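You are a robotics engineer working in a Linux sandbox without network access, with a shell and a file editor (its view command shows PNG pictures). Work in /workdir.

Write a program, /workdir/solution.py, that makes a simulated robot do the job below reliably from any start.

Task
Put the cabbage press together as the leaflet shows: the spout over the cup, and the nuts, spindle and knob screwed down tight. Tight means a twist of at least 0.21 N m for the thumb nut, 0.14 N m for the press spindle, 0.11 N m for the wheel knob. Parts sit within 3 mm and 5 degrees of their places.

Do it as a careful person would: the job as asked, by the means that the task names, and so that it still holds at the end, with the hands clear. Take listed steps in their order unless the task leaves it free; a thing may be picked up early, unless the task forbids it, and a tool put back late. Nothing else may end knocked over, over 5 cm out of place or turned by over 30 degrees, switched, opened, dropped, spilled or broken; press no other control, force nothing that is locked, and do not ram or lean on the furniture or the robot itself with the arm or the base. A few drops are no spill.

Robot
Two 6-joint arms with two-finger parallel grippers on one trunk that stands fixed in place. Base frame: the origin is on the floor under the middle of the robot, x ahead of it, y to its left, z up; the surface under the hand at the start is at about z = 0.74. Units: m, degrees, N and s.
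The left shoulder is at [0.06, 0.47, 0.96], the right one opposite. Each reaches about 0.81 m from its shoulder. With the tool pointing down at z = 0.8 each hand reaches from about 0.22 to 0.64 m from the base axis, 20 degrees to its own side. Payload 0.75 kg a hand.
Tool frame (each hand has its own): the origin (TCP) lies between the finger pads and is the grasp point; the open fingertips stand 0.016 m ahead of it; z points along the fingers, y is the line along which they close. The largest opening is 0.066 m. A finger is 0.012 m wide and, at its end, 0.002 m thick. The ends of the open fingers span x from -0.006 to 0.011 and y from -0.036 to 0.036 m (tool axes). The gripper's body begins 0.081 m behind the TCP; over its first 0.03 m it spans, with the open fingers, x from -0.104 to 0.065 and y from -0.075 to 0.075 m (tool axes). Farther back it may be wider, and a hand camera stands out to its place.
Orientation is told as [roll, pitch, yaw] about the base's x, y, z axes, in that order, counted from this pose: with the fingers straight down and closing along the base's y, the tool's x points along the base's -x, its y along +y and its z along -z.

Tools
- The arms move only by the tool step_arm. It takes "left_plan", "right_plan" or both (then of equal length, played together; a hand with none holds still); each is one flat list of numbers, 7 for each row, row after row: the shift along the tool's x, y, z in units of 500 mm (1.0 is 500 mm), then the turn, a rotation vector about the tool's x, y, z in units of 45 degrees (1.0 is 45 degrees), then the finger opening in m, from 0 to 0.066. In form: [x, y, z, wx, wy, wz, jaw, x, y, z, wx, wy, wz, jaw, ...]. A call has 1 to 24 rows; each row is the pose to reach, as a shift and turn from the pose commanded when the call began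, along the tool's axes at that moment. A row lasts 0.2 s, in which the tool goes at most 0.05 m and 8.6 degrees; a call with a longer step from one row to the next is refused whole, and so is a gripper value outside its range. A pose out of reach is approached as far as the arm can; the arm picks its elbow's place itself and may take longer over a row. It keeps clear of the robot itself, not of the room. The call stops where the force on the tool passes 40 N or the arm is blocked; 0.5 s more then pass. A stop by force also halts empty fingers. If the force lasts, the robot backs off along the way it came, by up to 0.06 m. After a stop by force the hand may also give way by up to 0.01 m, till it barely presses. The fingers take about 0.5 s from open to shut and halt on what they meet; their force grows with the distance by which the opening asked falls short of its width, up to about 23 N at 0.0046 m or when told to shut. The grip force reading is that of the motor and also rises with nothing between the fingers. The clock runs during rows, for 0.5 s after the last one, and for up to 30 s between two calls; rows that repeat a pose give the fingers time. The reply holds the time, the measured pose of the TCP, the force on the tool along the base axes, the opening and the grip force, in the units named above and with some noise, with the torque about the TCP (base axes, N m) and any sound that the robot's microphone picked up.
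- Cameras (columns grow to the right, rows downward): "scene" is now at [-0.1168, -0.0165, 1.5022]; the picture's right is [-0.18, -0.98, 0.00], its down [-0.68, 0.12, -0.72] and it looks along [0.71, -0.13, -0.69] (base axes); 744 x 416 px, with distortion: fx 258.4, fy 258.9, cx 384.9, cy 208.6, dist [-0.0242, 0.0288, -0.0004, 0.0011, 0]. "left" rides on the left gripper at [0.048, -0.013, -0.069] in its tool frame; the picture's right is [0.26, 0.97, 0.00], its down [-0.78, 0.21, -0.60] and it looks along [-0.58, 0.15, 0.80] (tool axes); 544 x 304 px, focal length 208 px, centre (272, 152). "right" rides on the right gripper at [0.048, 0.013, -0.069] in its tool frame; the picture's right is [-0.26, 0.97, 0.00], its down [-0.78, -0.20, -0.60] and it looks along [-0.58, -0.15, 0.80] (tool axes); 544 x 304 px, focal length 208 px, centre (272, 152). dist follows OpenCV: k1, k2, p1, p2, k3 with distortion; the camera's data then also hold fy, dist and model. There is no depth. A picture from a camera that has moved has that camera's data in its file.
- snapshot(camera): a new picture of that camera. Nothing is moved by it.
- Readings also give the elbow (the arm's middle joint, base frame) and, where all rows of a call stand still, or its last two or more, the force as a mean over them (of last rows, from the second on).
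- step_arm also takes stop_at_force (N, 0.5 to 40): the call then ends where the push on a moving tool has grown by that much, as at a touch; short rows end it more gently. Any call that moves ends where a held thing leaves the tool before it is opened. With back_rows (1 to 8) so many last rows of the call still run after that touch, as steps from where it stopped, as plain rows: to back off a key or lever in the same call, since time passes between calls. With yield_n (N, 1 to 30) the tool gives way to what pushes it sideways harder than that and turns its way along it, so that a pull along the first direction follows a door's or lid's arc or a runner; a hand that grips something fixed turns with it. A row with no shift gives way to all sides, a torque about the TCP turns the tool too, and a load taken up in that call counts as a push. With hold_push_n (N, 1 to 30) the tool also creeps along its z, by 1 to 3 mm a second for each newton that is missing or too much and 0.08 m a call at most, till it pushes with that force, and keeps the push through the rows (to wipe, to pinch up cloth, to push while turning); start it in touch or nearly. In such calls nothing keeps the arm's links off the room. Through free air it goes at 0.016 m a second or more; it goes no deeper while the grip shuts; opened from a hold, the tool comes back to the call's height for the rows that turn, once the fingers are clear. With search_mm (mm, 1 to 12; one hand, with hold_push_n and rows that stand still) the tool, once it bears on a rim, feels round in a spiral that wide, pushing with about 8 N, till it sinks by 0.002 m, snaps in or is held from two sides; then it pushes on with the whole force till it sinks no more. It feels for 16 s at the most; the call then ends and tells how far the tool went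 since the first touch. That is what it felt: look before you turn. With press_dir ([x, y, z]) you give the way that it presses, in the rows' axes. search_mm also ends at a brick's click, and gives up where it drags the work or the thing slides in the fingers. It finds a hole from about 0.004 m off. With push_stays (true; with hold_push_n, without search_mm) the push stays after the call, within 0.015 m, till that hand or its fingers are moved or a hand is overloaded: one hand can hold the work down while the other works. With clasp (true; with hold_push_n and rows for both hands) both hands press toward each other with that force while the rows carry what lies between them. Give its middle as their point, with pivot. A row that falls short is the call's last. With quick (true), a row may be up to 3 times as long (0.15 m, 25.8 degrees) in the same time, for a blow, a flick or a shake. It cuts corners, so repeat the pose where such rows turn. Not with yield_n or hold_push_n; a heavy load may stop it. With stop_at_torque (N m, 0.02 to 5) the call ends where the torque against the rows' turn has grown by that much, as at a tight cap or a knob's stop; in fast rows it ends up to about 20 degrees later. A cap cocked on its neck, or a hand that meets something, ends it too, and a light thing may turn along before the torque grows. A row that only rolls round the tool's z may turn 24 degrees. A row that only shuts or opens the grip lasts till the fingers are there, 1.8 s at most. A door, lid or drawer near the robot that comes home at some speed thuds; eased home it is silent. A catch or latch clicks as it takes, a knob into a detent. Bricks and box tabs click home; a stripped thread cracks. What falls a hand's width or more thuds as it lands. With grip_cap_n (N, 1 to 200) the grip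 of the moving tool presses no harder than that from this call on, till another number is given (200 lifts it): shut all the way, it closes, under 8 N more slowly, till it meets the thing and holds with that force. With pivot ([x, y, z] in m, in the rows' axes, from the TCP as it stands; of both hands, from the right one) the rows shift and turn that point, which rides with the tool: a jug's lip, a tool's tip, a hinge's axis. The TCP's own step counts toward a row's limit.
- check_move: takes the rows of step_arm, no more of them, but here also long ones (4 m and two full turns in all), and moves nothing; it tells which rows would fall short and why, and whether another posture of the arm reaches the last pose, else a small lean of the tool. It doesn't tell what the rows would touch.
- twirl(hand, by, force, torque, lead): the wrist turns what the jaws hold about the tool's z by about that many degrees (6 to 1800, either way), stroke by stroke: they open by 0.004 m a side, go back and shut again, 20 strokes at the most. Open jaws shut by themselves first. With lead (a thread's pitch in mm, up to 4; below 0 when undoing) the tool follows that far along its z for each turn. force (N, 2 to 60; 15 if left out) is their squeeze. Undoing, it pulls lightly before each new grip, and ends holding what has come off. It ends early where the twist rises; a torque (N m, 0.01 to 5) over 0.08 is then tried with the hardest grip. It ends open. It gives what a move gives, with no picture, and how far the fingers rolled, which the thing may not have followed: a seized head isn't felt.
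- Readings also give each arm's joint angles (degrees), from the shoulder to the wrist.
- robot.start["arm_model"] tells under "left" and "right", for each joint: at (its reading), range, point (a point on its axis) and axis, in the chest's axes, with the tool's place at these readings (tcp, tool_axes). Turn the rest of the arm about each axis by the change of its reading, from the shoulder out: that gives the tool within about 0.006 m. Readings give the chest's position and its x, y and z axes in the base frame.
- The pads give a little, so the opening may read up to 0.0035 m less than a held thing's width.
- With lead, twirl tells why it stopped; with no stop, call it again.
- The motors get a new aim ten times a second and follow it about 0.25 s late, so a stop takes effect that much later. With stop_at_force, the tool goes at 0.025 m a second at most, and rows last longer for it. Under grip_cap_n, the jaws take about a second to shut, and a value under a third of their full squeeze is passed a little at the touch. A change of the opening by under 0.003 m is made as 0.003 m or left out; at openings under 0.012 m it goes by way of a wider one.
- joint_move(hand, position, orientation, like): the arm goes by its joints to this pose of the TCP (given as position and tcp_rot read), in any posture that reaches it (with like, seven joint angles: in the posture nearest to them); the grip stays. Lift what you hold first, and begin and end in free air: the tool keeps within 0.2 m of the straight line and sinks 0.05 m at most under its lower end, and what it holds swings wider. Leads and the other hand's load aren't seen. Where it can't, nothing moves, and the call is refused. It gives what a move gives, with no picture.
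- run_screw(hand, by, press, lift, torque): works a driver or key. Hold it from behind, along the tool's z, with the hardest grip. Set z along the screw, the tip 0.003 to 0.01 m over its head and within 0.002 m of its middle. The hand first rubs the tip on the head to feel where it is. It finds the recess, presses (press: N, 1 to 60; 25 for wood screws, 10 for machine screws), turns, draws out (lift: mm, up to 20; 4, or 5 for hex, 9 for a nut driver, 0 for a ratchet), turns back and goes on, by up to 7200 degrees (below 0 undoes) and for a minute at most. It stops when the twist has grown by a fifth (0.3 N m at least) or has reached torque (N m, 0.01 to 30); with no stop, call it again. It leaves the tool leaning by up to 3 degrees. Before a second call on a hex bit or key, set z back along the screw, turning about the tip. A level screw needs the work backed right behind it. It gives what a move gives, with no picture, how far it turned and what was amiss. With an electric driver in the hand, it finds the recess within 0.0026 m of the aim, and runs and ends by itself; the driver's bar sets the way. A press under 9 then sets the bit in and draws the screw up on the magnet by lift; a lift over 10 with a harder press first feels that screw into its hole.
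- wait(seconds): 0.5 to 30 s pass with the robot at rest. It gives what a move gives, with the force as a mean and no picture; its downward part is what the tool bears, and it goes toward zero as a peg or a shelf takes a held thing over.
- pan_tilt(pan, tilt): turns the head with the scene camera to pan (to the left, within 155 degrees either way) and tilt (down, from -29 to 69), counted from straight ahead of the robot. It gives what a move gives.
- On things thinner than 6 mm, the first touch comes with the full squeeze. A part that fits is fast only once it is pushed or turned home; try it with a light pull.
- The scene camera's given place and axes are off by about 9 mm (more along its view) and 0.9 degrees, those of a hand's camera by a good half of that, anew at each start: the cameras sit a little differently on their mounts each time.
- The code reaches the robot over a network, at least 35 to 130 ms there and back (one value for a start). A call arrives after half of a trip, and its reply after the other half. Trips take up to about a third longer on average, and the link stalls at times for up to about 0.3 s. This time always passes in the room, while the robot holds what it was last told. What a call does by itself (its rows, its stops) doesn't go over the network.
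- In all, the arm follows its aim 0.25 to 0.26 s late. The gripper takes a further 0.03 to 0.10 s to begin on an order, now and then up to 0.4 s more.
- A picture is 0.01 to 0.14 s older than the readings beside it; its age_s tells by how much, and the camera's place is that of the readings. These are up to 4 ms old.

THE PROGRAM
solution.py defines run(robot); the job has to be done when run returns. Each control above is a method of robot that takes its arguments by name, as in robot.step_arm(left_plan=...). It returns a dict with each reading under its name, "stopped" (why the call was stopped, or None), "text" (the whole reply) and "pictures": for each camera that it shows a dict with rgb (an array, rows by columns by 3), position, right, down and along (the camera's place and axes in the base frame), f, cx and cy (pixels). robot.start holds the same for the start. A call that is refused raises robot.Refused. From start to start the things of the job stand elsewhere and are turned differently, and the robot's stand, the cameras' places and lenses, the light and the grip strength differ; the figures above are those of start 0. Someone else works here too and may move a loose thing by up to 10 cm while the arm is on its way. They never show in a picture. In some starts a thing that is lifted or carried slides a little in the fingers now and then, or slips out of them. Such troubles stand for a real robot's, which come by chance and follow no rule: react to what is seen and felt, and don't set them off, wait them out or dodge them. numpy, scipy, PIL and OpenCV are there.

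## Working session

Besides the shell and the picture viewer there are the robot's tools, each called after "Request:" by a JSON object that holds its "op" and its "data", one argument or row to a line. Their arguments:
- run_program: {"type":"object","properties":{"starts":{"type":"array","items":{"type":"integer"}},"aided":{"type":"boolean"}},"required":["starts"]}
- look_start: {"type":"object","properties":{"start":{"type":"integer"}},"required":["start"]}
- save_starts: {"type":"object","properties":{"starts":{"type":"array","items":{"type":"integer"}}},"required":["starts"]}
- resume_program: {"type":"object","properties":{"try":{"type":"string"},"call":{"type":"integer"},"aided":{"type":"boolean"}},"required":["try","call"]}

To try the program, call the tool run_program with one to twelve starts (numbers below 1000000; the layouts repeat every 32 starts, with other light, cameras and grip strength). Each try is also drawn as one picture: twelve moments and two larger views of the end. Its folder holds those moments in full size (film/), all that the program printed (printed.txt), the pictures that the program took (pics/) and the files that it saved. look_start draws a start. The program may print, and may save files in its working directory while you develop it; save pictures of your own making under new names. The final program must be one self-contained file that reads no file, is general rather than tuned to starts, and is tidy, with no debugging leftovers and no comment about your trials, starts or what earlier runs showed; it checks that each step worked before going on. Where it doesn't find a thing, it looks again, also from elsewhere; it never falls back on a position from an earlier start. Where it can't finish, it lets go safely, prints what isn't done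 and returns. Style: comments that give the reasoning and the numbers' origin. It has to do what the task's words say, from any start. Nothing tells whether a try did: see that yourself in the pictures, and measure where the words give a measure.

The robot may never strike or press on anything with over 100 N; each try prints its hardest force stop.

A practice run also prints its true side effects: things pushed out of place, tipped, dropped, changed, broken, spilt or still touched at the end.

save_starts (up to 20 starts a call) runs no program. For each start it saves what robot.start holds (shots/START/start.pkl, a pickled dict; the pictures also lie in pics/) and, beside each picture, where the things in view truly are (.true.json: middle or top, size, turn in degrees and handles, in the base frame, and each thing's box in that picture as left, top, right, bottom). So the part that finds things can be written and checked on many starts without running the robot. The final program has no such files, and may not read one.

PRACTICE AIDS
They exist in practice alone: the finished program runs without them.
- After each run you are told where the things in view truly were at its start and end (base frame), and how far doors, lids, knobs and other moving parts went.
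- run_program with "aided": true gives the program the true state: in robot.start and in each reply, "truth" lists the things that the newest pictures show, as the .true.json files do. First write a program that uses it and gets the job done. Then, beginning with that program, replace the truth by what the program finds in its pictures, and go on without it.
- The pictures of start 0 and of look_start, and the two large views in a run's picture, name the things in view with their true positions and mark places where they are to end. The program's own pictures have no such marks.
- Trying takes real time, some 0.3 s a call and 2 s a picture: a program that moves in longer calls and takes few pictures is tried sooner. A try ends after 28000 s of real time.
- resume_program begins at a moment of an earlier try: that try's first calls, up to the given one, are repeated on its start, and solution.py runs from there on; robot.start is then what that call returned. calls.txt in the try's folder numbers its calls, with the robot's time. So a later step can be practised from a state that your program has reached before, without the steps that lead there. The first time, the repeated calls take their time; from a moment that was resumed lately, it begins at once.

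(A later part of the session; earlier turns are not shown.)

```bash
cd /workdir; cat src/g3_bench.py
```

```text
from g2_plans import *

# ----------------------------------------------------------------------------
# Where the press stands while it is built. A nut can be spun only with the fingers upright, and no arm
# reaches far like that. So the press is slid toward the robot, and back to its place at the end;
# parts that lie in its way are laid aside first.
# ----------------------------------------------------------------------------

# In the leaflet's order: where a part's foot comes to rest, in mm from the pedestal's foot; the yaws that
# it may have there, in degrees (None: any); how many mm above that it meets its guide; and how far from
# a shoulder, in m, the hand can still put it there. A screw comes to rest on the start of its thread.
Seat = namedtuple('Seat', 'place yaws entry reach')
SEATS = {'cup': Seat((-77.5, 0, 13.8), None, 4.5, 0.71), 'pan': Seat((0, 0, 40), (180,), 6, 0.72),
         'basket': Seat((0, 0, 50), None, 5, 0.72), 'plunger': Seat((0, 0, 55), None, 57, 0.67),
         'sleeve right': Seat((0, -ROD_Y, 14), None, 153, 0.705), 'sleeve left': Seat((0, ROD_Y, 14), None, 153, 0.705),
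         'beam': Seat((0, 0, 135), (90, -90), 32, 0.68),
         'nut left': Seat((0, ROD_Y, 158), None, 9, 0.70), 'nut right': Seat((0, -ROD_Y, 158), None, 9, 0.70),
         'spindle': Seat((0, 0, 151), None, 0, 0.70), 'wheel': Seat((0, 0, 176), None, 26, 0.68),
         'knob': Seat((0, 0, 198.5), None, 4, 0.70)}
HOVER = 0.025                            # a part arrives this far over its guide
UPRIGHT_REACH = dict(nut=0.563, spindle=0.563, knob=0.552)       # by the arm's lengths, less 1 cm
POST_REACH = 0.77                        # for the nearly level hand that holds a rod
POST_OPENING = 0.036
# The prices of sliding the press once, and of laying a part aside: more where it may tip, roll or swing.
SLIDE = 1.0
RELAY = dict(dict.fromkeys(HOLDS, 1.8), nut=1.2, knob=1.2, beam=2.5, spindle=2.0, sleeve=8.0, board=np.inf, leaflet=np.inf)
Action = namedtuple('Action', 'what name how')
NEAR_HOME = 0.03                         # the task allows 5 cm


def first_of(options):
    return next((option for option in options if option), None)


def seats(name, base):
    seat = SEATS[name]
    return base @ np.array([pose(np.multiply(seat.place, MM), about(2, yaw * DEG)) for yaw in seat.yaws or range(0, 360, 15)])


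def seat_stop(world, name, others=None):
    others = others or standing_parts(world, name)
    return Stop(world, name, seats(name, others['base']), SEATS[name].entry * MM + HOVER, others=others)


def loose_parts(world):
    return [name for name in standing_parts(world, 'base') if world.parents[name] is None]


def post_of(hand, base):
    return carry(base, np.array([0, ROD_Y * MM if hand == 'left' else -ROD_Y * MM, 0]))


def off_plate(points):
    """How far points, given in the base's frame, lie beside its plate; below 0 they are over it."""
    plate = SHAPES['base'][0]
    out = np.maximum(plate.low[:2] - points[..., :2], points[..., :2] - plate.high[:2])
    return np.linalg.norm(np.maximum(out, 0), axis=-1) + np.minimum(out.max(-1), 0)


def resting(name, T):
    """The pose at the origin in which a part that now has pose T can be laid on the table."""
    axes = about(1, 82 * DEG) if name == 'spindle' and lean_of(T) > 20 * DEG else np.eye(3)
    lowest = 13.6 * MM * axes[2, 0] + 40 * MM * axes[2, 2] if axes[2, 0] else 0
    return pose((0, 0, TABLE - lowest), axes)


class Bench:
    """The part of the table that the kit lies on; front is the x of the table's near edge."""

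    def __init__(self, world, front):
        self.world, self.home, self.relays = world, world.at('base'), dict.fromkeys(SEATS, 0)
        self.barred, self.stuck, self.unfit = [], set(), []        # places, parts and (part, place) that proved no good
        kit = np.vstack([self.skin(name) for name in standing_parts(world, 'leaflet')])
        self.low, self.high = np.array([front, kit[:, 1].min()]), kit[:, :2].max(0)

    def skin(self, name):
        return moved(self.world.at(name), SKIN[kind_of(name)])[:, :3]

    def places(self):
        """Where the pedestal might stand, with the plate all on the table; the first is where it does."""
        xs = np.arange(self.low[0] + 0.118, self.home[0, 3] + NEAR_HOME, 0.01)
        grid = np.array([(x, y, TABLE) for x in xs for y in np.arange(-0.16, 0.2, 0.01)])
        held = np.all([range_to(hand, grid + post_of(hand, self.home) - self.home[:3, 3]) < POST_REACH for hand in HANDS], 0)
        for place in [self.world.at('base')[:3, 3], *self.barred]:
            held &= np.linalg.norm(grid - place, axis=1) > 0.016
        return np.vstack([self.world.at('base')[:3, 3], grid[held]])

    def in_way(self, name, places, margin=0.014):
        """Whether the plate comes too near to a part on its way to each of the places."""
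        base, skin = self.world.at('base'), self.skin(name)
        outline = carry(inverse(base), np.c_[cv2.convexHull(skin[:, :2].astype(np.float32))[:, 0]] @ np.eye(2, 3))
        outline = np.vstack([np.linspace(a, b, 6) for a, b in zip(outline, np.roll(outline, 1, 0))])
        shifts = (places - base[:3, 3]) @ base[:3, :3]
        gap = np.min([off_plate(outline - share * shifts[:, None]).min(1) for share in np.linspace(0.1, 1, 7)], 0)
        return gap < min(margin, off_plate(outline).min() - 2 * MM)

    def efforts(self, name, places):
        """The price of building a part in with the press at each place: from where it lies, and once laid aside."""
        points, reach = places + self.home[:3, :3] @ np.multiply(SEATS[name].place, MM), SEATS[name].reach
        slack = np.where(np.arange(len(places)) == 0, 0.008, 0)        # the press ends a little off the place aimed at
        far = np.array([range_to(hand, points) for hand in HANDS]) - slack
        price = np.where(far < reach, 1.8 * np.clip(1 - (reach - far) / 0.1, 0, 1) ** 3, np.inf)
        if kind_of(name) in UPRIGHT_REACH:
            price = price + np.where(far.min(0) < UPRIGHT_REACH[kind_of(name)], 0, np.inf)
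        for place in (place for part, place in self.unfit if part == name):
            price[:, np.linalg.norm(places - place, axis=1) < 0.03 - slack] = np.inf
        ranges = np.array([range_to(hand, self.world.at(name)[:3, 3]) for hand in HANDS])
        beyond = ranges > max(0.72, ranges.min())        # such a hand gets the part only by way of the other one
        return (price + RELAY[kind_of(name)] * beyond[:, None]).min(0), price.min(0)

    def plan(self, names):
        """The cheapest places for the press while these parts go in, one for each: (price, places).

        A state of the search is the place and the set of parts laid aside so far.
        """
        places, loose = self.places(), loose_parts(self.world)
        hits = np.array([self.in_way(name, places) for name in loose])
        blockers = [frozenset(name for name, hit in zip(loose, column) if hit) for column in hits.T]
        states = {(0, frozenset()): (0.0, [])}
        for k, name in enumerate(names):
            direct, relayed = self.efforts(name, places)
            cheapest = {aside: (price, way) for (_, aside), (price, way) in sorted(states.items(), key=lambda s: -s[1][0])}
            options = list(states.items())
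            for aside, (price, way) in cheapest.items():
                for p in np.flatnonzero(np.isfinite(relayed[1:])) + 1:
                    more = blockers[p].difference(names[:k], aside)
                    toll = SLIDE + 2 * size(places[p] - places[way[-1] if way else 0]) + sum(RELAY[kind_of(n)] for n in more)
                    if more & self.stuck:                # later on there may be room for it
                        toll += 3 if way else np.inf
                    options.append(((p, aside | more), (price + toll, way)))
            states = {}
            for (p, aside), (price, way) in options:
                price += (relayed if name in aside else direct)[p]
                if price < states.get((p, aside), (np.inf,))[0]:
                    states[p, aside] = price, way + [p]
        away = np.linalg.norm(places - self.home[:3, 3], axis=1) > NEAR_HOME
        price, way = min(((price + SLIDE * away[p], way) for (p, _), (price, way) in states.items()), default=(np.inf, []))
        return price, [None if p == 0 else pose(places[p], self.home[:3, :3]) for p in way]

    def hold(self, hand, goal):
        """How a hand holds its rod, low down, while the press slides to a goal: its poses, and the loose parts in its way."""
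        world, start = self.world, self.world.at('base')
        path = np.linspace(post_of(hand, start), post_of(hand, goal), 5)
        aside, tilt, height = (a.reshape(-1, 1) for a in np.meshgrid(
            np.arange(-40, 41, 10) * DEG, np.arange(45, 86, 5) * DEG, np.arange(50, 91, 10) * MM))
        axes = aimed(heading_to(hand, path) + aside, tilt)
        T = pose(path + height[..., None] * EZ - 2 * MM * axes[..., 2], axes)
        T = np.concatenate([T[:, :1] @ pose(-BACK_OFF * EZ), T, T[:, -1:] @ pose(-BACK_OFF * EZ)], 1)
        cost = 0.3 * strain(hand, T).max(1) + ((height[:, 0] - 0.05) / 0.04) ** 2        # a high grip would tip the press
        cost += 1.5 * (1 - (axes[:, 2, :, 1] @ unit(path[-1] - path[0])) ** 2)          # pulled along the pads, a rod may slip out
        parts = standing_parts(world)
        press = Room(world, hand, {name: parts.pop(name) for name in list(parts) if 'base' in (name, world.parents[name])})
        best = np.inf, None, []
        for k in np.argsort(cost):
            if cost[k] >= best[0]:
                break
            balls = arm_cloud(hand, joints_for(hand, T[k])[0], POST_OPENING)
            gap = press.gaps(balls - np.c_[path[[0, 0, 1, 2, 3, 4, 4]] - path[0], np.zeros(7)][:, None]).min()
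            if gap > 3 * MM:
                near = [name for name in parts if Room(world, hand, {name: parts[name]}, floor=False).gaps(balls).min() < 8 * MM]
                price = cost[k] + np.exp(-gap / (4 * MM)) + sum(np.inf if name in self.stuck else RELAY[kind_of(name)] for name in near)
                best = min(best, (price, T[k, 1:-1], near), key=lambda option: option[0])
        return best[1:]

    def aside_stop(self, name, bases, rest=None):
        """The free spots for a part, clear of the plate wherever it is going to stand; rest is its pose at the origin."""
        world, kind, here = self.world, kind_of(name), self.world.at(name)
        rest = resting(name, here) if rest is None else rest
        middle = rest[:3, :3] @ MIDDLE[kind] * [1, 1, 0]
        first, near = self.low + 0.045, np.arange(-0.06, 0.061, 0.015)        # the middle stays well inside the table's edges
        spots = [(x, y) for x in np.arange(first[0], self.high[0], 0.03) for y in np.arange(first[1], self.high[1], 0.03)]
        spots += [spot for spot in carry(here, MIDDLE[kind])[:2] + [(x, y) for x in near for y in near] if (spot > first).all()]
        poses = np.array([pose((*spot, 0), about(2, yaw_of(here) + turn * DEG)) @ shifted(rest, -middle)
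                          for spot in spots for turn in range(0, 360, 30)])
        balls = moved(poses, SKIN[kind][::1 + len(SKIN[kind]) // 60])
        gap = np.minimum(Room(world, None, standing_parts(world, name), floor=False).gaps(balls), balls[..., 0].min(1) - self.low[0])
        gap = np.minimum(gap, 0.02 + (self.high - balls[..., :2]).min((1, 2)))
        for a, b in zip(bases, bases[1:]):
            for share in np.linspace(0, 1, 5):
                gap = np.minimum(gap, off_plate(carry(inverse(nudged(a, share * step_between(a, b))), balls[..., :3])).min(1) - 5 * MM)
        prices = 1.5 * np.linalg.norm(poses[:, :2, 3] - here[:2, 3], axis=1) + 3 * np.exp(-gap / 0.012)
        return Stop(world, name, poses[gap > 0.016], prices=prices[gap > 0.016])

    def foreseen(self, name, later):
        """The other parts' poses when this one's turn comes; later tells where the press stands for each, in order."""
        world, base, others = self.world, later[name], standing_parts(self.world, name)
        others.update({other: base @ world.poses[other] for other in others if world.parents[other] == 'base'}, base=base)
        others.update({other: seats(other, base)[0] for other in list(later)[:list(later).index(name)]})
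        return others

    def hemmed_in(self, name, later):
        """Whether no hand will get at the part when its turn comes."""
        stop = Stop(self.world, name, self.world.at(name), others=self.foreseen(name, later))
        return best_move(stop, stop) is None

    def covers(self, name):
        """Whether the part lies on another one, which would lift it along."""
        room = Room(self.world, None, {name: self.world.at(name)}, floor=False)
        return any(room.gaps(moved(shifted(self.world.at(other), height * EZ), SKIN[kind_of(other)] * [1, 1, 1, 0])) < -1 * MM
                   for other in loose_parts(self.world) if other != name and other in SEATS for height in (0.008, 0.015, 0.022))

    def relay(self, name, later, needed, via=()):
        """The action that lays a part aside where it can be taken up well for its seat, or None.

        Unless the relay is needed for that, any free spot does in the end. The press may first go via other poses.
        """
        world, others, grips, onward = self.world, self.foreseen(name, later), GRIPS[kind_of(name)], np.inf
        bases = [world.at('base'), *via, *islice(later.values(), list(later).index(name) + 1)]
        spots, seat = self.aside_stop(name, bases), seat_stop(world, name, others)
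        if not len(spots.poses) or self.relays[name] > 3:
            return None
        for hand in HANDS:
            second = seat.strains(hand, grips.poses) + grips.prices
            usable = np.flatnonzero(np.isfinite(second.min(0)) & (grips.prices < MAKESHIFT))
            second = [second[:, j].min() + seat.crowding(hand, second[:, j].argmin(), grips.poses[j], grips.widths[j]) for j in usable]
            onward = np.minimum(onward, (spots.strains(hand, grips.poses[usable]) + second).min(1, initial=np.inf))
        spots.prices += onward if needed else np.minimum(onward, 8)
        source, first = Stop(world, name, world.at(name)), None
        for _ in range(6):
            move = best_move(source, spots)
            if move is None:
                break
            after = best_move(Stop(world, name, move.goal, others=others), seat)
            if after and after.cost < 2 * MAKESHIFT:
                return Action('relay', name, move)
            first = first or Action('relay', name, move)
            spots.prices[np.linalg.norm(spots.poses[:, :3, 3] - move.goal[:3, 3], axis=1) < 0.04] = np.inf
        return None if needed else first

    def toward(self, goal, later):
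        """The next action in sliding the press to a goal, or None if that proves no good."""
        holds = {hand: self.hold(hand, goal) for hand in HANDS}
        blockers = [name for name in loose_parts(self.world) if self.in_way(name, goal[None, :3, 3])[0]]
        blockers += [name for _, near in holds.values() for name in near]
        if any(poses is None for poses, _ in holds.values()) or set(blockers) - set(later):
            self.barred.append(goal[:3, 3])
            return None
        if not blockers:
            return Action('slide', 'base', (goal, {hand: poses for hand, (poses, _) in holds.items()}))
        action = first_of(self.relay(name, later, False, [goal]) for name in blockers)
        if action is None:
            self.stuck.update(blockers)
        return action

    def detour(self, name, later):
        """The next action in sliding the press to where it leaves a hand room to take a part, or None."""
        places, tried = self.places()[1:], []
        prices = 2 * np.linalg.norm(places - self.world.at('base')[:3, 3], axis=1)
        prices += sum(np.where(self.in_way(other, places), RELAY[kind_of(other)], 0) for other in loose_parts(self.world))
        for place in places[np.argsort(prices)[:np.isfinite(prices).sum()]]:
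            if all(size(place - other) > 0.03 for other in [self.world.at('base')[:3, 3], *tried]):
                tried.append(place)
                goal = pose(place, self.home[:3, :3])
                action = None if self.hemmed_in(name, {name: goal}) else self.toward(goal, later)
                if action:
                    return action
        return None

    def rescue(self, later):
        """The action that gets a part out of a bad place while it can still be done, or None."""
        places = np.array([base[:3, 3] for base in later.values()])
        for k, name in enumerate(later):
            if self.covers(name):
                action = self.relay(name, later, False)
            elif not self.in_way(name, places[:k + 1]).any() and self.hemmed_in(name, later):
                action = self.relay(name, later, True) or (None if k else self.detour(name, later))
            else:
                continue
            if action:
                return action
        return None

    def put(self, name, later):
        """The action that puts a part in, or first lays it where it is easier to take; else None."""
        move = best_move(Stop(self.world, name, self.world.at(name)), seat_stop(self.world, name))
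        awkward = move is None or move.cost > 4 and kind_of(name) != 'sleeve' and not self.relays[name]
        return awkward and self.relay(name, later, True) or move and Action('put', name, move)

    def next_action(self, names):
        """What to do next so that these parts get into the press: a slide, a relay or the putting in of the first."""
        here, self.barred, self.stuck = self.world.at('base'), [], set()
        swapped = [{'nut left': 'nut right', 'nut right': 'nut left'}.get(name, name) for name in names]
        orders = [names, swapped] if {*names} == {*swapped} else [names]
        for _ in range(20):
            (_, way), order = min(((self.plan(order), order) for order in orders), key=lambda option: option[0][0])
            if not way:
                break
            name, later = order[0], {name: here if T is None else T for name, T in zip(order, way)}
            action = self.rescue(later) or (self.put(name, later) if way[0] is None else self.toward(way[0], later))
            if action:
                return action
            if way[0] is None:
                if sum(part == name for part, _ in self.unfit) >= 3:
                    break
                self.unfit.append((name, here[:3, 3]))
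        return None

    def way_home(self, names):
        """The next action in taking the press back, as far as the hands can go with it; these parts are still loose."""
        away = unit(self.world.at('base')[:3, 3] - self.home[:3, 3])
        return first_of(self.toward(shifted(self.home, short * away), dict.fromkeys(names, self.world.at('base')))
                        for short in (0.01, 0.02, NEAR_HOME))
```

```bash
cd /workdir; cat src/n_job.py src/i_eyes.py
```

```text
from m_search import *

# ----------------------------------------------------------------------------
# The job.
# ----------------------------------------------------------------------------

WATCHED = ('sleeve', 'beam', 'spindle')  # the hand that holds these cannot see their guides well
PATIENCE, MOST_STEPS = 4, 70             # troubles in a row, and steps in all, before the job is given up


class Job:
    def __init__(self, robot):
        self.robot, self.world = robot, World(robot.start)
        self.arms = Arms(robot, self.world)
        self.eyes = Eyes(self.arms)
        self.search, self.bench = Search(self.arms, self.eyes), None
        self.todo, self.loose = list(SEATS), None        # loose: a screw that is on but not yet tight
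        self.troubles, self.shaken = 0, False

    def seated(self, name):
        """Whether a part sits on its seat within what the task allows; a screw may be anywhere on its thread."""
        T, seat = inverse(self.world.at('base')) @ self.world.at(name), SEATS[name]
        off, length = T[:3, 3] / MM - seat.place, THREADS.get(kind_of(name), Thread(0, 0, 0)).length
        turned = min(abs(wrap(yaw_of(T) - yaw * DEG)) for yaw in seat.yaws) if seat.yaws else 0
        note('   SEATED?', name, off.round(1), round(lean_of(T) / DEG, 1), round(turned / DEG, 1))  #dev
        return size(off[:2]) < 2.7 and -3 - length < off[2] < 3 and lean_of(T) < 4.5 * DEG and turned < 4 * DEG

    def inspect(self, name, cameras=()):
        """Whether the part is seen to sit right: by the cameras as they stand, else from two more sides."""
        seen = [name in self.eyes.look_at_press(camera, name) for camera in cameras]
        for hand in sorted(HANDS, key=lambda hand: range_to(hand, self.world.at(name)[:3, 3])):
            if any(seen) and self.seated(name):
                break
            if self.eyes.face(hand, middle_of(name, self.world.at(name)), 0.2, 35 * DEG):
                seen.append(name in self.eyes.look_at_press(hand, name))
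        truth_of(kind_of(name))  #dev
        if not any(seen):
            self.world.drop(name)
        return any(seen) and self.seated(name)

    def accept(self, name):
        """The part is in: from now on it goes with the press."""
        world = self.world
        world.attach(name, 'base')
        seat = pose(carry(world.at('base'), np.multiply(SEATS[name].place, MM)), about(2, yaw_of(world.at(name))))
        ways = [0, 1, 3, 4] + [2] * (kind_of(name) not in THREADS)
        world.assume(name, 'base', seat, np.eye(6)[ways], np.array([0.7 * MM, 0.7 * MM, 0.5 * MM, 0.5 * DEG, 0.5 * DEG])[ways])
        self.todo.remove(name)
        self.loose, self.troubles = name if kind_of(name) in THREADS else None, 0

    def rise(self, name):
        """How far a part must go straight up to come free."""
        T = inverse(self.world.at('base')) @ self.world.at(name)
        on_guide = size(T[:2, 3] / MM - SEATS[name].place[:2]) < 15
        return max(LIFT, on_guide * ((SEATS[name].place[2] + SEATS[name].entry) * MM + HOVER - T[2, 3]))

    def slide(self, goal, ways):
        before = self.world.at('base')
        try:
            Sliding(self.arms, self.eyes, goal, ways).run()
        finally:
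            if size((self.world.at('base') - before)[:2, 3]) > 0.02:         # part of the way is progress, too
                self.troubles = 0

    def act(self, action):
        what, name, how = action
        note('ACTION', what, name, (how.hand, round(how.cost, 1), how.goal[:3, 3], 'tilt', round(np.degrees(np.arccos(-(how.goal @ how.grip)[2, 2])))) if what != 'slide' else how[0][:3, 3], 't', S['t'])  #dev
        if what == 'slide':
            return self.slide(*how)
        carrying = Carrying(self.arms, self.eyes, name, how.hand)
        carrying.take(how, self.rise(name))
        if what == 'relay':
            self.bench.relays[name] += 1
            return carrying.lay_down(Stop(self.world, name, how.goal))
        carrying.build_in(watched=kind_of(name) in WATCHED or self.troubles > 0)
        if not self.inspect(name, carrying.cameras):
            raise Trouble(f'the {name} does not sit right')
        self.accept(name)

    def away(self):
        return size((self.world.at('base') - self.bench.home)[:2, 3]) > NEAR_HOME + 5 * MM

    def clear_hand(self, hand):
        """Lay down what the hand holds; else open it and draw it back."""
        world, arms, name = self.world, self.arms, self.world.held(hand)
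        arms.relax(hand)
        if name:
            carrying, bases = Carrying(arms, self.eyes, name, hand), [world.at('base'), self.bench.home]
            if world.at(name)[2, 3] < TABLE + 0.22:
                carrying.check(arms.glide(hand, shifted(world.at(hand), self.rise(name) * EZ)), 'lifting')
            self.eyes.look(hand, name)
            stop = self.bench.aside_stop(name, bases)
            if best_goal(stop, hand) is None:            # it cannot be set upright, so it goes down as it hangs
                balls, T = arms.cloud(hand), world.at(name)
                height = T[2, 3] - (balls[:, 2] - balls[:, 3]).min() + TABLE + PRESS + 1 * MM
                stop = self.bench.aside_stop(name, bases, pose(height * EZ, T[:3, :3]))
            carrying.lay_down(stop)
        elif world.at(hand)[2, 3] < PARK[hand][2, 3] - 0.05:
            if arms.jaw[hand] == 0:
                arms.grip(hand, world.opening[hand] + AIR)
            arms.glide(hand, backed_off(world.at(hand), 0.06))

    def regroup(self):
        """After a trouble: free the hands and see how things lie."""
        for hand in sorted(HANDS, key=lambda hand: bool(self.world.held(hand))):
            self.clear_hand(hand)
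        if self.bench:
            self.search.update()
        if self.loose and not self.inspect(self.loose):
            self.world.attach(self.loose, None)
            self.todo, self.loose = [self.loose] + self.todo, None
            self.search.update()
        self.shaken = False

    def survey(self):
        self.bench, self.troubles = Bench(self.world, self.search.survey()), 0

    def build(self):
        if self.loose:
            Screwing(self.arms, self.eyes, self.loose).run()
            self.loose, self.troubles = None, 0
            return
        action = self.bench.next_action(self.todo)
        if action is None:
            raise Trouble(f'no way was found to put the {self.todo[0]} in')
        self.act(action)

    def take_back(self):
        action = self.bench.way_home(self.todo)
        if action is None:
            raise Trouble('no way was found to slide the press back')
        self.act(action)

    def attempt(self, step):
        try:
            step()
        except (Trouble, self.robot.Refused) as trouble:
            print(f'Trouble: {trouble}.')
            note('TROUBLE', trouble); truth_of('')  #dev
            self.troubles, self.shaken = self.troubles + 1, True

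    def persist(self, step, needed):
        """Repeat a step while it is needed."""
        for _ in range(MOST_STEPS):
            if self.troubles > PATIENCE or not (self.shaken or needed()):
                break
            checkpoint(self, f'{self.todo[:1]} {self.loose}')  #dev
            self.attempt(self.regroup if self.shaken else step)

    def astray(self):
        """A last look from both sides: the parts of the press that should show there and do not."""
        missed = {name: 0 for name in ['base', *SEATS] if name not in self.todo}
        for hand in HANDS:
            if self.eyes.face(hand, self.world.at('base')[:3, 3] + 0.1 * EZ, 0.28, 50 * DEG):
                picture = self.eyes.picture(hand)
                for name in missed:
                    missed[name] += self.eyes.fit(hand, picture, name).fails()
        return [name for name in missed if missed[name] == 2]

    def finish(self):
        if self.bench and not self.shaken:
            for name in self.astray():
                print(f'Not done: the {name} is no longer seen in its place.')
        truth_of('')  #dev
        for hand in HANDS:
            self.arms.travel(hand, PARK[hand])

    def run(self):
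        self.persist(self.survey, lambda: self.bench is None)
        if self.bench:
            self.persist(self.build, lambda: self.todo or self.loose)
            self.troubles = min(self.troubles, PATIENCE - 1)     # a half-built press is taken back as well
            self.persist(self.take_back, self.away)
        self.attempt(self.finish)
        undone = [f'the {self.loose} is not tight'] * bool(self.loose) + [f'the {name} is not in' for name in self.todo]
        if self.bench and self.away():
            undone.append('the press is not back in its place')
        print('Not done: ' + '; '.join(undone) + '.' if undone else 'All parts are in and screwed down.')
        note('END', undone, 't', S['t'])  #dev


def run(robot):
    Job(robot).run()
from h_arms import *

# ----------------------------------------------------------------------------
# Looking.
# ----------------------------------------------------------------------------


def white_balance(rgb):
    """Gains that make the table grey; it is the commonest bright colour."""
    colours = rgb[::2, ::2].reshape(-1, 3) / 255
    light = colours.mean(1)
    bright = colours[(light > np.percentile(light, 55)) & (light < 0.96)]
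    off = np.linalg.norm(tint_of(bright) - np.median(tint_of(bright), 0), axis=1)
    table = np.median(bright[off <= np.median(off)], 0)
    return table.mean() / table


class Eyes:
    def __init__(self, arms):
        self.arms, self.world, self.balance = arms, arms.world, {}

    def picture(self, camera):
        reply = self.arms.robot.snapshot(camera=camera)
        shot = reply['pictures'][camera]
        note_picture(self.world, camera, reply)  #dev
        if camera not in self.balance:
            self.balance[camera] = white_balance(shot['rgb'])
        return Picture(shot, self.balance[camera])

    def weigh(self, camera, picture, name):
        """Fit a part's rivals, too, and go over to the pose that the pictures so far favour."""
        world, T = self.world, self.world.at(name)
        if not world.rivals[name]:
            return
        ways, fits = [(np.eye(4), 0.0)] + world.rivals[name], []
        for way in (T @ S for S, _ in ways):
            swing = passed_on(pose(middle_of(name, way)), way)
            slack = doubt(np.array([2.5, 2.5, 1]), np.array([5, 5, 5] if name == 'spindle' else [1, 1, 8]))
            fits.append(Fit(world, camera + ' camera', picture, name, Guess(swing @ slack @ swing.T, step_between(T, way))).run())
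        if all(fit.count for fit in fits):
            scores = np.array([lead + fit.evidence() for (_, lead), fit in zip(ways, fits)])
            best = scores.argmax()
            note('        WAYS', name, [(round(lean_of(f.result()) / DEG), round(float(f.quality), 2), round(float(s - scores[best]))) for f, s in zip(fits, scores)], 'SWITCH' * int(best > 0))  #dev
            world.rivals[name] = [(ways[k][0], scores[k] - scores[best]) for k in np.argsort(-scores)[1:] if scores[k] > scores[best] - 30]
            if best:
                world.recast(name, fits[best].result())

    def fit(self, camera, picture, name):
        """Fit one thing to a picture, and take the fit in if it is good. Its count is 0 if the thing is out of sight.

        A part may have slid in the fingers or been pushed, so other guesses are tried, too. They must fit clearly better.
        """
        world = self.world
        if camera in HANDS and name not in HANDS:
            self.weigh(camera, picture, name)
        fit = Fit(world, camera + ' camera', picture, name).run()
        if name not in HANDS and world.parents[name] != 'base' and (fit.quality < GOOD_FIT + 0.15 or world.parents[name]):
            others = [Fit(world, camera + ' camera', picture, name, guess).run() for guess in world.guesses(name)]
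            wide = max(others, key=lambda other: other.quality * (other.count > 0.7 * fit.count) - 3 * size(other.guess.step))
            if wide.quality > max(1.15 * fit.quality + 0.03, GOOD_FIT) and wide.count > max(0.7 * fit.count, 30):
                note_fit(fit, False)  #dev
                fit = wide
        note_fit(fit, fit.holds())  #dev
        if fit.holds():
            fit.absorb()
        return fit

    def look(self, camera, *names):
        """Take a picture and fit the named things; returns those that were found."""
        picture = self.picture(camera)
        return [name for name in names if self.fit(camera, picture, name).holds()]

    def look_at_press(self, camera, *names):
        """The same for the press as far as it stands, and the named things."""
        built = [name for name in self.world.parts() if self.world.parents[name] == 'base' and name not in names]
        return self.look(camera, 'base', *built[::-1], *names)

    def sees(self, hand, T, point):
        """Whether nothing but the thing at the point itself lies on the line of sight from that tool pose."""
        eye = (T @ self.world.poses[hand + ' camera'])[:3, 3]
        balls = np.c_[np.linspace(eye, point + 0.045 * unit(eye - point), 25), np.zeros(25)]
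        other = arm_cloud(OTHER[hand], self.world.posture(OTHER[hand]), self.world.opening[OTHER[hand]])
        return Room(self.world, hand, other=other, floor=False).gaps(balls) > 2 * MM

    def face(self, hand, point, far, slant, heading=None):
        """Bring a hand's camera to where it sees a point. False if there is no such place."""
        room = Room(self.world, hand, other=self.arms.cloud(OTHER[hand]))
        for T in viewpoints(self.world, hand, point, far, slant, heading)[:400]:
            if room.around(T, self.arms.jaw[hand], self.arms.load(hand)) > 0.025 and self.sees(hand, T, point):
                self.arms.travel(hand, T)
                return True
        return False
```

```bash
cd /workdir; cat src/m_search.py
```

```text
from k_screws import *

# ----------------------------------------------------------------------------
# Finding things. The scene camera sees the whole kit but only at 4 mm a pixel, so it gives leads;
# a part counts as found once the hands' cameras have seen it from near, and from two sides.
# ----------------------------------------------------------------------------

Lead = namedtuple('Lead', 'score name pose')         # one with no name is just a place to look at
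ON_BOARD = {'sleeve left': (-60, 0, 11.3), 'sleeve right': (-5, 0, 11.3), 'spindle': (55, 0, 1)}     # pegs and socket, in mm
# Large things first: what they cover is then ruled out for the small ones.
SEARCH_ORDER = ('board', 'basket', 'pan', 'beam', 'plunger', 'wheel', 'sleeve left', 'sleeve right',
                'cup', 'knob', 'spindle', 'nut left', 'nut right')
BRASS = ('spindle', 'nut left', 'nut right')         # from afar these look alike
CELL = 0.1                               # within a square this wide a part looks the same but for a shift
SURE_FIT, FAIR_FIT = 0.62, 0.48          # a near view of a part mostly fits better than the first, a look-alike worse
MOST_LOOKS = 80


def rests(kind, tumbled):
    """The poses over the origin in which a part may lie, as far as they look different: a list for each way of lying."""
    yaws = dict(base=range(-30, 31, 10), leaflet=range(-12, 13, 4), beam=range(0, 180, 10), board=range(0, 360, 10))
    upright = [standing(0, 0, yaw * DEG) for yaw in yaws.get(kind, [0])]
    if kind not in ON_SIDE or kind in SQUAT and not tumbled:
        return [upright]
    yaws = dict(spindle=range(0, 360, 20), sleeve=range(0, 180, 10))
    sideways = [lying(kind, ON_SIDE[kind], yaw) for yaw in yaws.get(kind, range(0, 180, 30))]
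    if not tumbled:                      # as the kit is laid out, the sleeves are on their pegs
        return [sideways] * (kind == 'spindle')
    return [upright, sideways] + [[lying(kind, 180)]] * (kind in SQUAT)


def spot_of(name, T):
    """The middle of a part's axis."""
    return carry(T, MIDDLE[kind_of(name)] * EZ)


def squares(low, high):
    return [(x, y, 0) for x in np.arange(low[0], high[0], CELL) + CELL / 2 for y in np.arange(low[1], high[1], CELL) + CELL / 2]


class Search:
    def __init__(self, arms, eyes):
        self.arms, self.eyes, self.world = arms, eyes, arms.world
        self.area = (0.25, -0.3), (0.75, 0.4)            # at first, all that both arms might reach
        self.tumbled, self.bar = False, FAIR_FIT         # whether parts may lie anyhow; the fit that a find needs
        self.last, self.visited = {}, []                 # where each lost part was; the points looked at
        self.unsure = {}                 # for each part that only one picture has shown: that line of sight, and the looks since

    def niches(self, name):
        """The poses of a part on the board's pegs or in its socket and, if it was lost there, along its guide in the press."""
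        world, kind = self.world, kind_of(name)
        poses = [world.at('board') @ pose(np.multiply(place, MM)) for part, place in ON_BOARD.items()
                 if kind_of(part) == kind and 'board' not in world.lost]
        if name in self.last and name in SEATS:
            seat, deepest = seats(name, world.at('base'))[0], THREADS[kind].length if kind in THREADS else 0
            if size((seat - self.last[name])[:2, 3]) < 0.05:
                poses += [shifted(seat, height * MM * EZ) for height in np.arange(-deepest, SEATS[name].entry + 1, 8)]
        return poses

    def in_niche(self, name, T):
        return lean_of(T) < 20 * DEG and any(size((T - niche)[:3, 3]) < 0.01 for niche in self.niches(name))

    def clash(self, name, T, alike=False):
        """The share of a part at that pose that lies in known things; with alike, in those that could be taken for it."""
        others = {other: P for other, P in standing_parts(self.world, name).items()
                  if not alike or kind_of(other) == kind_of(name) or {name, other} <= {*BRASS}}
        skin = moved(T, SKIN[kind_of(name)] * [1, 1, 1, 0])
        return np.mean(Room(self.world, None, others, floor=False).gaps(skin[:, None]) < 1 * MM)

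    def vacant(self, name, T):
        """Whether a part at that pose is within the kit's area, or near where it was, and in no other thing's place."""
        spot, (low, high) = spot_of(name, T)[:2], self.area
        within = (spot > low).all() and (spot < high).all() or name in ('base', 'leaflet')
        moved_off = name in self.last and spot[0] > low[0] and size(spot - self.last[name][:2, 3]) < 0.13
        return (within or moved_off) and self.clash(name, T, self.in_niche(name, T)) < 0.16

    def may_perch(self, name):
        return name == 'spindle' or self.tumbled and name in SEATS

    def plausible(self, name, T):
        """Whether a part could be at that pose, or on top of what is there."""
        return self.vacant(name, T) or self.may_perch(name) and self.clash(name, T, True) < 0.3 and self.vacant(name, shifted(T, 0.02 * EZ))

    def propped(self, camera, name, T):
        """The lowest pose that looks the same to a camera and is free of other things: lifted toward it, or at one side."""
        if not self.may_perch(name) or self.in_niche(name, T):
            return T
        skin, room = SKIN[kind_of(name)], Room(self.world, None, standing_parts(self.world, name), floor=False)
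        skin, middle = skin[::1 + len(skin) // 150], spot_of(name, T)
        arms, ray = carry(T, skin[:, :3]) - middle, self.world.at(camera + ' camera')[:3, 3] - middle
        ways = about(2, np.arange(0, 360, 30) * DEG) @ (T[:3, 1] * [1, 1, 0])
        slopes = [0 * EZ] + [share * way / -(arms @ way).min() for way in ways for share in (0.5, 1)] * (kind_of(name) not in SQUAT)
        for lift in np.outer(np.arange(0, 0.033, 0.004), ray / ray[2]):
            turns = [Rotation.align_vectors(arms + np.outer(arms @ slope, lift), arms)[0].as_matrix() for slope in slopes]
            poses = pose(middle + lift, np.array(turns)) @ shifted(T, -middle)
            gaps = room.gaps(moved(poses, skin))
            if gaps.max() > -3 * MM:
                return poses[gaps.argmax()] if lift.any() else T
        return T

    def shown(self, camera, picture, name, T):
        """The share of a part at that pose that is in the picture and not hidden by other things."""
        eye, skin = self.world.at(camera + ' camera'), SKIN[kind_of(name)]
        points = carry(T, skin[::1 + len(skin) // 60, :3])
        depth = first_hits(self.world.scenery(camera + ' camera', name), eye[:3, 3], unit(points - eye[:3, 3]))[0]
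        free = depth > np.linalg.norm(points - eye[:3, 3], axis=1) - 0.012
        return np.mean(free & picture.inside(picture.pixels(carry(inverse(eye), points))))

    def sight(self, camera, name):
        return spot_of(name, self.world.at(name)) - self.world.at(camera + ' camera')[:3, 3]

    def scan(self, camera, picture, name, poses, spots, width=CELL):
        """Where the picture looks most like a part in one of these poses, within squares round some spots: leads, the best first."""
        world, eye, leads, distinct = self.world, self.world.at(camera + ' camera'), [], []
        fingers, coarse = world.solids(camera) if camera in HANDS else (), BOUND[kind_of(name)] > 0.08 and len(poses) > 1
        for spot in spots:
            # Edges are blurred by as much as the steps between the trial poses move them.
            pixel = size(eye[:3, 3] - spot - TABLE * EZ) / picture.focal[0]
            blur = 2 ** int(np.clip(np.rint(np.log2((7 if coarse else 3.5) * MM / pixel)), 0, 2))
            steps = np.arange(-width / 2, width / 2, pixel * (0.8 * blur + 0.4))
            shifts = np.stack(np.meshgrid(steps, steps, 0), -1).reshape(-1, 3)
            for T in (shifted(T, spot) for T in poses):
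                edges = Edges(picture, eye, world.solids(name, T), fingers, 3 * blur)
                if len(edges) >= 8:
                    at = edges.at + np.einsum('eij,tj->tei', edges.motion(eye, T[:3, 3])[..., :3], shifts)
                    colours = edges.colours(at) ** 0.7
                    likely = np.flatnonzero(colours > max(0.5 * colours.max(), 0.1))
                    scores = colours[likely] * edges.support(at[likely], blur) * min(1, len(edges) / 15)
                    leads += [Lead(scores[k], name, shifted(T, shifts[likely[k]])) for k in np.argsort(-scores)[:10] if scores[k] > 0.1]
        for lead in sorted(leads, key=lambda lead: -lead.score):
            if len(distinct) < 25 and all(np.abs(lead.pose - other.pose)[:3].max(0) @ (0, 0, 0.02, 1) > 0.02
                                          or lead.pose[:3, 1] @ other.pose[:3, 1] < -0.5 for other in distinct):
                distinct.append(lead)
        # The edges of known things feign parts, so leads that lie on them count for less.
        leads = [lead._replace(score=lead.score * (1 if self.vacant(name, lead.pose) else 0.75))
                 for lead in distinct if self.plausible(name, lead.pose)]
        return sorted(leads, key=lambda lead: -lead.score)

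    def spun(self, camera, picture, name, T):
        """A round part's pose with the yaw at which its spout or spokes show best."""
        def support(T):
            solids, first = self.world.solids(name, T), DETAIL[name]
            edges = Edges(picture, self.world.at(camera + ' camera'), solids[first:], solids[:first], 2)
            return edges.support(edges.at, 1) * len(edges) / (len(edges) + 8) if len(edges) else 0
        return max((T @ pose(axes=about(2, yaw * DEG)) for yaw in np.arange(0, 360 if name == 'pan' else 120, 2)), key=support)

    def prove(self, camera, picture, name, poses):
        """Fit a part from each of these poses; if the best fit is good, the part is taken to be there."""
        world, trials = self.world, []

        def fit_from(T, askew):
            swing, yaw = passed_on(pose(spot_of(name, T)), T), 8 if lean_of(T) > 20 * DEG else 4
            slack = doubt(np.array([4, 4, 3]), 7) if askew else doubt(np.array([4, 4, 0.3]), np.array([0.2, 0.2, yaw]))
            world.add(name, T, swing @ slack @ swing.T)
            return Fit(world, camera + ' camera', picture, name).run()

        for flat in poses:
            T = self.propped(camera, name, flat)
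            askew = T is not flat or (name == 'spindle' if lean_of(T) > 20 * DEG else T[2, 3] > TABLE + 0.012)
            fit = fit_from(T, askew)
            if fit.count and name in ('pan', 'wheel'):
                fit = fit_from(self.spun(camera, picture, name, fit.result()), askew)
            if fit.count >= 28 and fit.colours() > 0.12 and self.vacant(name, fit.result()):
                trials.append((fit, askew))
                note(f'        prove {name}: q={fit.quality:.2f} d={fit.worth():.2f} c={fit.colours():.2f} n={fit.count}', middle_of(name, fit.result()), round(yaw_of(fit.result()) / DEG), 'lean', round(lean_of(fit.result()) / DEG), 'x', round(float(fit.crosswise()), 2), 'askew' * bool(askew))  #dev
        fit, askew = max(trials, key=lambda trial: trial[0].worth(), default=(None, False))
        if fit is None or fit.worth() < (self.bar if camera in HANDS else FAIR_FIT):
            return False
        fit_from(fit.expected, askew)
        fit.absorb()
        world.lost.discard(name)
        if camera in HANDS:
            self.unsure[name] = [unit(self.sight(camera, name))]
            if self.may_perch(name):
                world.suspect(name)
                self.eyes.weigh(camera, picture, name)
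        return True

    def leads(self, camera, picture, name):
        """The best leads to a part in one picture."""
        eye, (low, high), best = inverse(self.world.at(camera + ' camera')), self.area, []
        if name in self.last:            # it may have rolled or been pushed out of the kit's area
            low, high = np.minimum(low, (low[0], self.last[name][1, 3] - 0.1)), np.maximum(high, self.last[name][:2, 3] + 0.1)
        spots = [spot for spot in squares(low, high) if picture.inside(picture.pixels(carry(eye, spot + TABLE * EZ)), -15)]
        for poses in rests(kind_of(name), self.tumbled):
            leads = (lead for lead in self.scan(camera, picture, name, poses, spots) if self.shown(camera, picture, name, lead.pose) > 0.25)
            best += islice(leads, 3 if name in BRASS or self.tumbled else 2)
        return sorted(best, key=lambda lead: -lead.score)[:5]

    def follow(self, camera, picture, lead):
        """Search the picture closely round a lead."""
        spot = spot_of(lead.name, lead.pose) * [1, 1, 0]
        for name in BRASS if lead.name in BRASS else [lead.name]:
            if name in self.world.lost:
                width = 0.08 if name == 'beam' else 0.06 if self.may_perch(name) else 0.04
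                scans = (self.scan(camera, picture, name, poses, [spot], width) for poses in rests(kind_of(name), self.tumbled))
                self.prove(camera, picture, name, [near.pose for scan in scans for near in scan[:3]])

    def visits_to(self, point):
        return sum(size((point - other)[:2]) < 0.025 for other in self.visited)

    def visit(self, point, far=0.26, side=None):
        """A near picture of a point, by the hand that gets there best: (hand, picture), or None.

        Unless a side is given, the first look at a point is from above and later ones are from anywhere.
        """
        slant, aside = self.world.random.uniform((20, -80), (45, 80)) if self.visits_to(point) else (15, None)
        slant, aside = (35, 50 * side) if side else (slant, aside)
        self.visited.append(point)
        for hand in sorted(HANDS, key=lambda hand: range_to(hand, point)):
            if self.eyes.face(hand, point, far, slant * DEG, aside and heading_to(hand, point) + aside * DEG):
                return hand, self.eyes.picture(hand)
        return None

    def confirm(self, camera, picture, wanted=None):
        """Fit the known parts. One that was seen only once is sure when a near view from another side shows it as well."""
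        for name in standing_parts(self.world, 'leaflet'):
            fit, sight = self.eyes.fit(camera, picture, name), self.sight(camera, name)
            if name in self.unsure and (name == wanted or unit(sight) @ self.unsure[name][0] < np.cos(20 * DEG)):
                if fit.count >= 28 and fit.worth() > FAIR_FIT - 0.04 and self.vacant(name, self.world.at(name)):
                    note('   SURE', name, round(float(fit.worth()), 2), fit.count)  #dev
                    del self.unsure[name]

    def second_look(self):
        """Look at a part that was seen only once, from the other side; after three looks in vain it is lost again."""
        name, looks = next(iter(self.unsure.items()))
        point = spot_of(name, self.world.at(name))
        heading = min((point - SHOULDER[hand] for hand in HANDS), key=size)
        side = np.copysign(1, np.cross(looks[0], heading)[2]) * (1, -1, 0.01)[len(looks) - 1]
        looks.append(side)
        view = self.visit(point, 0.2, side)
        if view:
            self.confirm(*view, name)
        if name in self.unsure and len(looks) > 3:
            note('   REFUTED', name)  #dev
            del self.unsure[name]
            self.world.lost.add(name)
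        return view

    def clues(self, overview):
        """Batches of leads, each worked out when those before have run dry."""
        def from_scene():
            return [lead for name in SEARCH_ORDER if name in lost for lead in self.leads('scene', overview, name)]

        def places(poses):
            return [Lead(1, None, T) for T in poses]

        lost, (low, high), self.bar = self.world.lost, self.area, SURE_FIT
        yield places(standing(*T[:2, 3]) for name, T in self.last.items() if name in lost)
        yield from_scene()
        for _ in range(2):
            for name in SEARCH_ORDER:
                if name in lost:
                    yield places(shifted(T, MIDDLE[kind_of(name)] * EZ) for T in self.niches(name)[::-2][:2])
        self.bar = FAIR_FIT
        yield from_scene()
        if not self.tumbled:
            self.tumbled = True
            yield from_scene()
        grid = [standing(x, y) for x in np.linspace(low[0] + 0.08, high[0] - 0.08, 3) for y in np.linspace(low[1] + 0.08, high[1] - 0.08, 5)]
        yield 2 * places(sorted(grid, key=lambda T: min((size((T - P)[:2, 3]) for P in self.last.values()), default=0)))

    def comb(self, camera, picture, due):
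        """Look for the lost parts in a near picture, at their leads, in their niches and all over; returns new leads."""
        lost, fresh = self.world.lost, []
        for lead in due:
            if lead.name in lost and self.plausible(lead.name, lead.pose) and (lead is due[0] or self.shown(camera, picture, *lead[1:]) > 0.9):
                self.follow(camera, picture, lead)
        for name in (name for name in SEARCH_ORDER if name in lost):
            self.prove(camera, picture, name, [T for T in self.niches(name) if self.vacant(name, T) and self.shown(camera, picture, name, T) > 0.4])
        for name in SEARCH_ORDER:
            if name in lost and (len(lost) < 3 or all(lead.name != name for lead in due[1:])):
                for lead in self.leads(camera, picture, name)[:3]:
                    if lead.score > 0.25 and name in lost:
                        self.follow(camera, picture, lead)
                        fresh.append(lead)
        return fresh

    def find(self, overview):
        """Find all lost parts: by the leads, and when those run out by looking over the table square by square."""
        world, leads, batches = self.world, [], self.clues(overview)
        self.last = {name: self.last.get(name, world.at(name)) for name in world.lost if name in world.poses}
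        self.visited, self.unsure = [], {}
        while world.lost or self.unsure:
            due = [lead for lead in leads if lead.name in world.lost and self.visits_to(spot_of(*lead[1:])) < 2 and self.plausible(*lead[1:])]
            due += [lead for lead in leads if lead.name is None and world.lost]
            note('LEADS', [(lead.name, round(float(lead.score), 2), *lead.pose[:2, 3].round(2).tolist()) for lead in due[:12]], world.lost, list(self.unsure))  #dev
            batch = [] if due or self.unsure else next(batches, None)
            if batch is None or len(self.visited) > MOST_LOOKS:
                missing = ', the '.join(sorted(world.lost | set(self.unsure)))
                world.lost.update(name for name in loose_parts(world) if name != 'leaflet')          # one may have been taken for another
                raise Trouble(f'not found: the {missing}')
            view, leads = None, [lead for lead in leads if not due or lead is not due[0]] + batch
            if due:
                view = self.visit(spot_of(*due[0][1:]) if due[0].name else due[0].pose[:3, 3])
                if view:
                    self.confirm(*view)
            elif self.unsure:
                view = self.second_look()
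            if view:
                leads += self.comb(*view, due)
        self.last, self.tumbled = {}, True

    def overview(self):
        """The scene camera's picture, with both arms out of its way."""
        for hand in HANDS:
            self.arms.travel(hand, PARK[hand])
            self.arms.grip(hand, WIDE)   # shut fingers would hide the middle of the hand's pictures
        return self.eyes.picture('scene')

    def spot_large(self, overview, name, low, high):
        """Find a thing that is large enough for the scene camera alone."""
        self.world.lost.add(name)
        leads = self.scan('scene', overview, name, rests(name, False)[0], squares(low, high))
        return self.prove('scene', overview, name, [lead.pose for lead in leads[:3]])

    def find_fingers(self, hand):
        """A hand's own fingers tell how its camera is mounted.

        One picture can be matched in two ways, about 8 mm apart; pictures at several openings cannot.
        """
        fits = []
        for opening in (0.04, 0.015, WIDE):
            self.arms.grip(hand, opening)
            fits.append(Fit(self.world, hand + ' camera', self.eyes.picture(hand), hand))
        steps = {tuple(np.rint(step[:3] / (3 * MM))): step for step in (fit.run().step for fit in fits * 5)}
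        best = max(steps.values(), key=lambda step: sum(fit.refine(step).quality for fit in fits))
        note('   FINGERS', hand, [((step[:3] / MM).round().tolist(), round(sum(fit.refine(step).quality for fit in fits), 2)) for step in steps.values()])  #dev
        max((fit.refine(best) for fit in fits), key=lambda fit: fit.quality).absorb()

    def calibrate(self, hand):
        """Views of the base from all round tell an arm's joint offsets."""
        middle, seen = self.world.at('base')[:3, 3] + 0.05 * EZ, []
        for far, slant, aside in ((0.33, 35, 0), (0.27, 45, -45), (0.27, 45, 45), (0.22, 25, 0), (0.25, 60, 0)):
            if self.eyes.face(hand, middle, far, slant * DEG, heading_to(hand, middle) + aside * DEG):
                if not seen:
                    self.find_fingers(hand)
                seen.append('base' in self.eyes.look(hand, 'base', hand))
        if sum(seen) < 3:
            raise Trouble(f'the {hand} camera does not find the base')

    def front_edge(self, overview):
        """The x of the table's near edge, or of what hides it: the first line across that is an edge nearly all along."""
        base, eye = self.world.at('base')[:3, 3], inverse(self.world.at('scene camera'))
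        xs, ys = np.arange(base[0] - 0.125, PLATFORM.high[0], -2 * MM), base[1] + np.linspace(-0.3, 0.3, 60)
        colours = overview.sample(overview.pixels(carry(eye, np.stack(np.meshgrid(xs, ys, TABLE, indexing='ij'), -1)[:, :, 0])))
        steps = np.percentile(np.linalg.norm(colours[3:] - colours[:-3], axis=-1) / (colours[:-3].mean(-1) + 0.1), 30, axis=1)
        return xs[np.argmax(np.r_[steps, np.inf] > 0.2) + 2]

    def survey(self):
        """Find the whole kit; returns the x of the table's near edge."""
        world, arms = self.world, self.arms
        world.lost.update(SEARCH_ORDER)
        self.tumbled = False
        for hand in HANDS:
            arms.glide(hand, shifted(world.at(hand), max(PARK[hand][2, 3] - world.at(hand)[2, 3], 0.01) * EZ), 0.03, free=True)
        for pan, tilt in ((0, 50), (-10, 45), (10, 55)):
            arms.call('pan_tilt', pan=pan, tilt=tilt)
            overview = self.overview()
            world.add('scene camera', overview.told, doubt(9, 0.9))
            if self.spot_large(overview, 'base', *self.area):
                break
        else:
            raise Trouble('not found: the base')
        x, y = world.at('base')[:2, 3]
        if not self.spot_large(overview, 'leaflet', (x + 0.08, y - 0.2), (x + 0.3, y + 0.2)):
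            world.forget('leaflet')
        for hand in HANDS:
            self.calibrate(hand)
        front = self.front_edge(overview)
        self.area = (front, y - 0.44), (min(x + 0.28, 0.78), y + 0.47)
        self.find(overview)
        for kind in ('nut', 'sleeve'):
            if world.at(kind + ' left')[1, 3] < world.at(kind + ' right')[1, 3]:
                world.swap(kind + ' left', kind + ' right')
        note_survey(world, front)  #dev
        return front

    def update(self):
        """After a trouble: see where the press stands, and find what is no longer where it was."""
        world, overview = self.world, self.overview()
        x, y = world.at('base')[:2, 3]
        if not self.eyes.fit('scene', overview, 'base').holds() and not self.spot_large(overview, 'base', (x - 0.15, y - 0.15), (x + 0.15, y + 0.15)):
            world.add('base', standing(x, y), doubt(np.array([10, 10, 0.3]), np.array([0.2, 0.2, 4])))
            world.lost.discard('base')
            raise Trouble('not found: the base')
        for name in loose_parts(world):
            if name != 'leaflet' and self.eyes.fit('scene', overview, name).fails() and self.shown('scene', overview, name, world.at(name)) > 0.8:
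                world.lost.add(name)
        self.find(overview)
```

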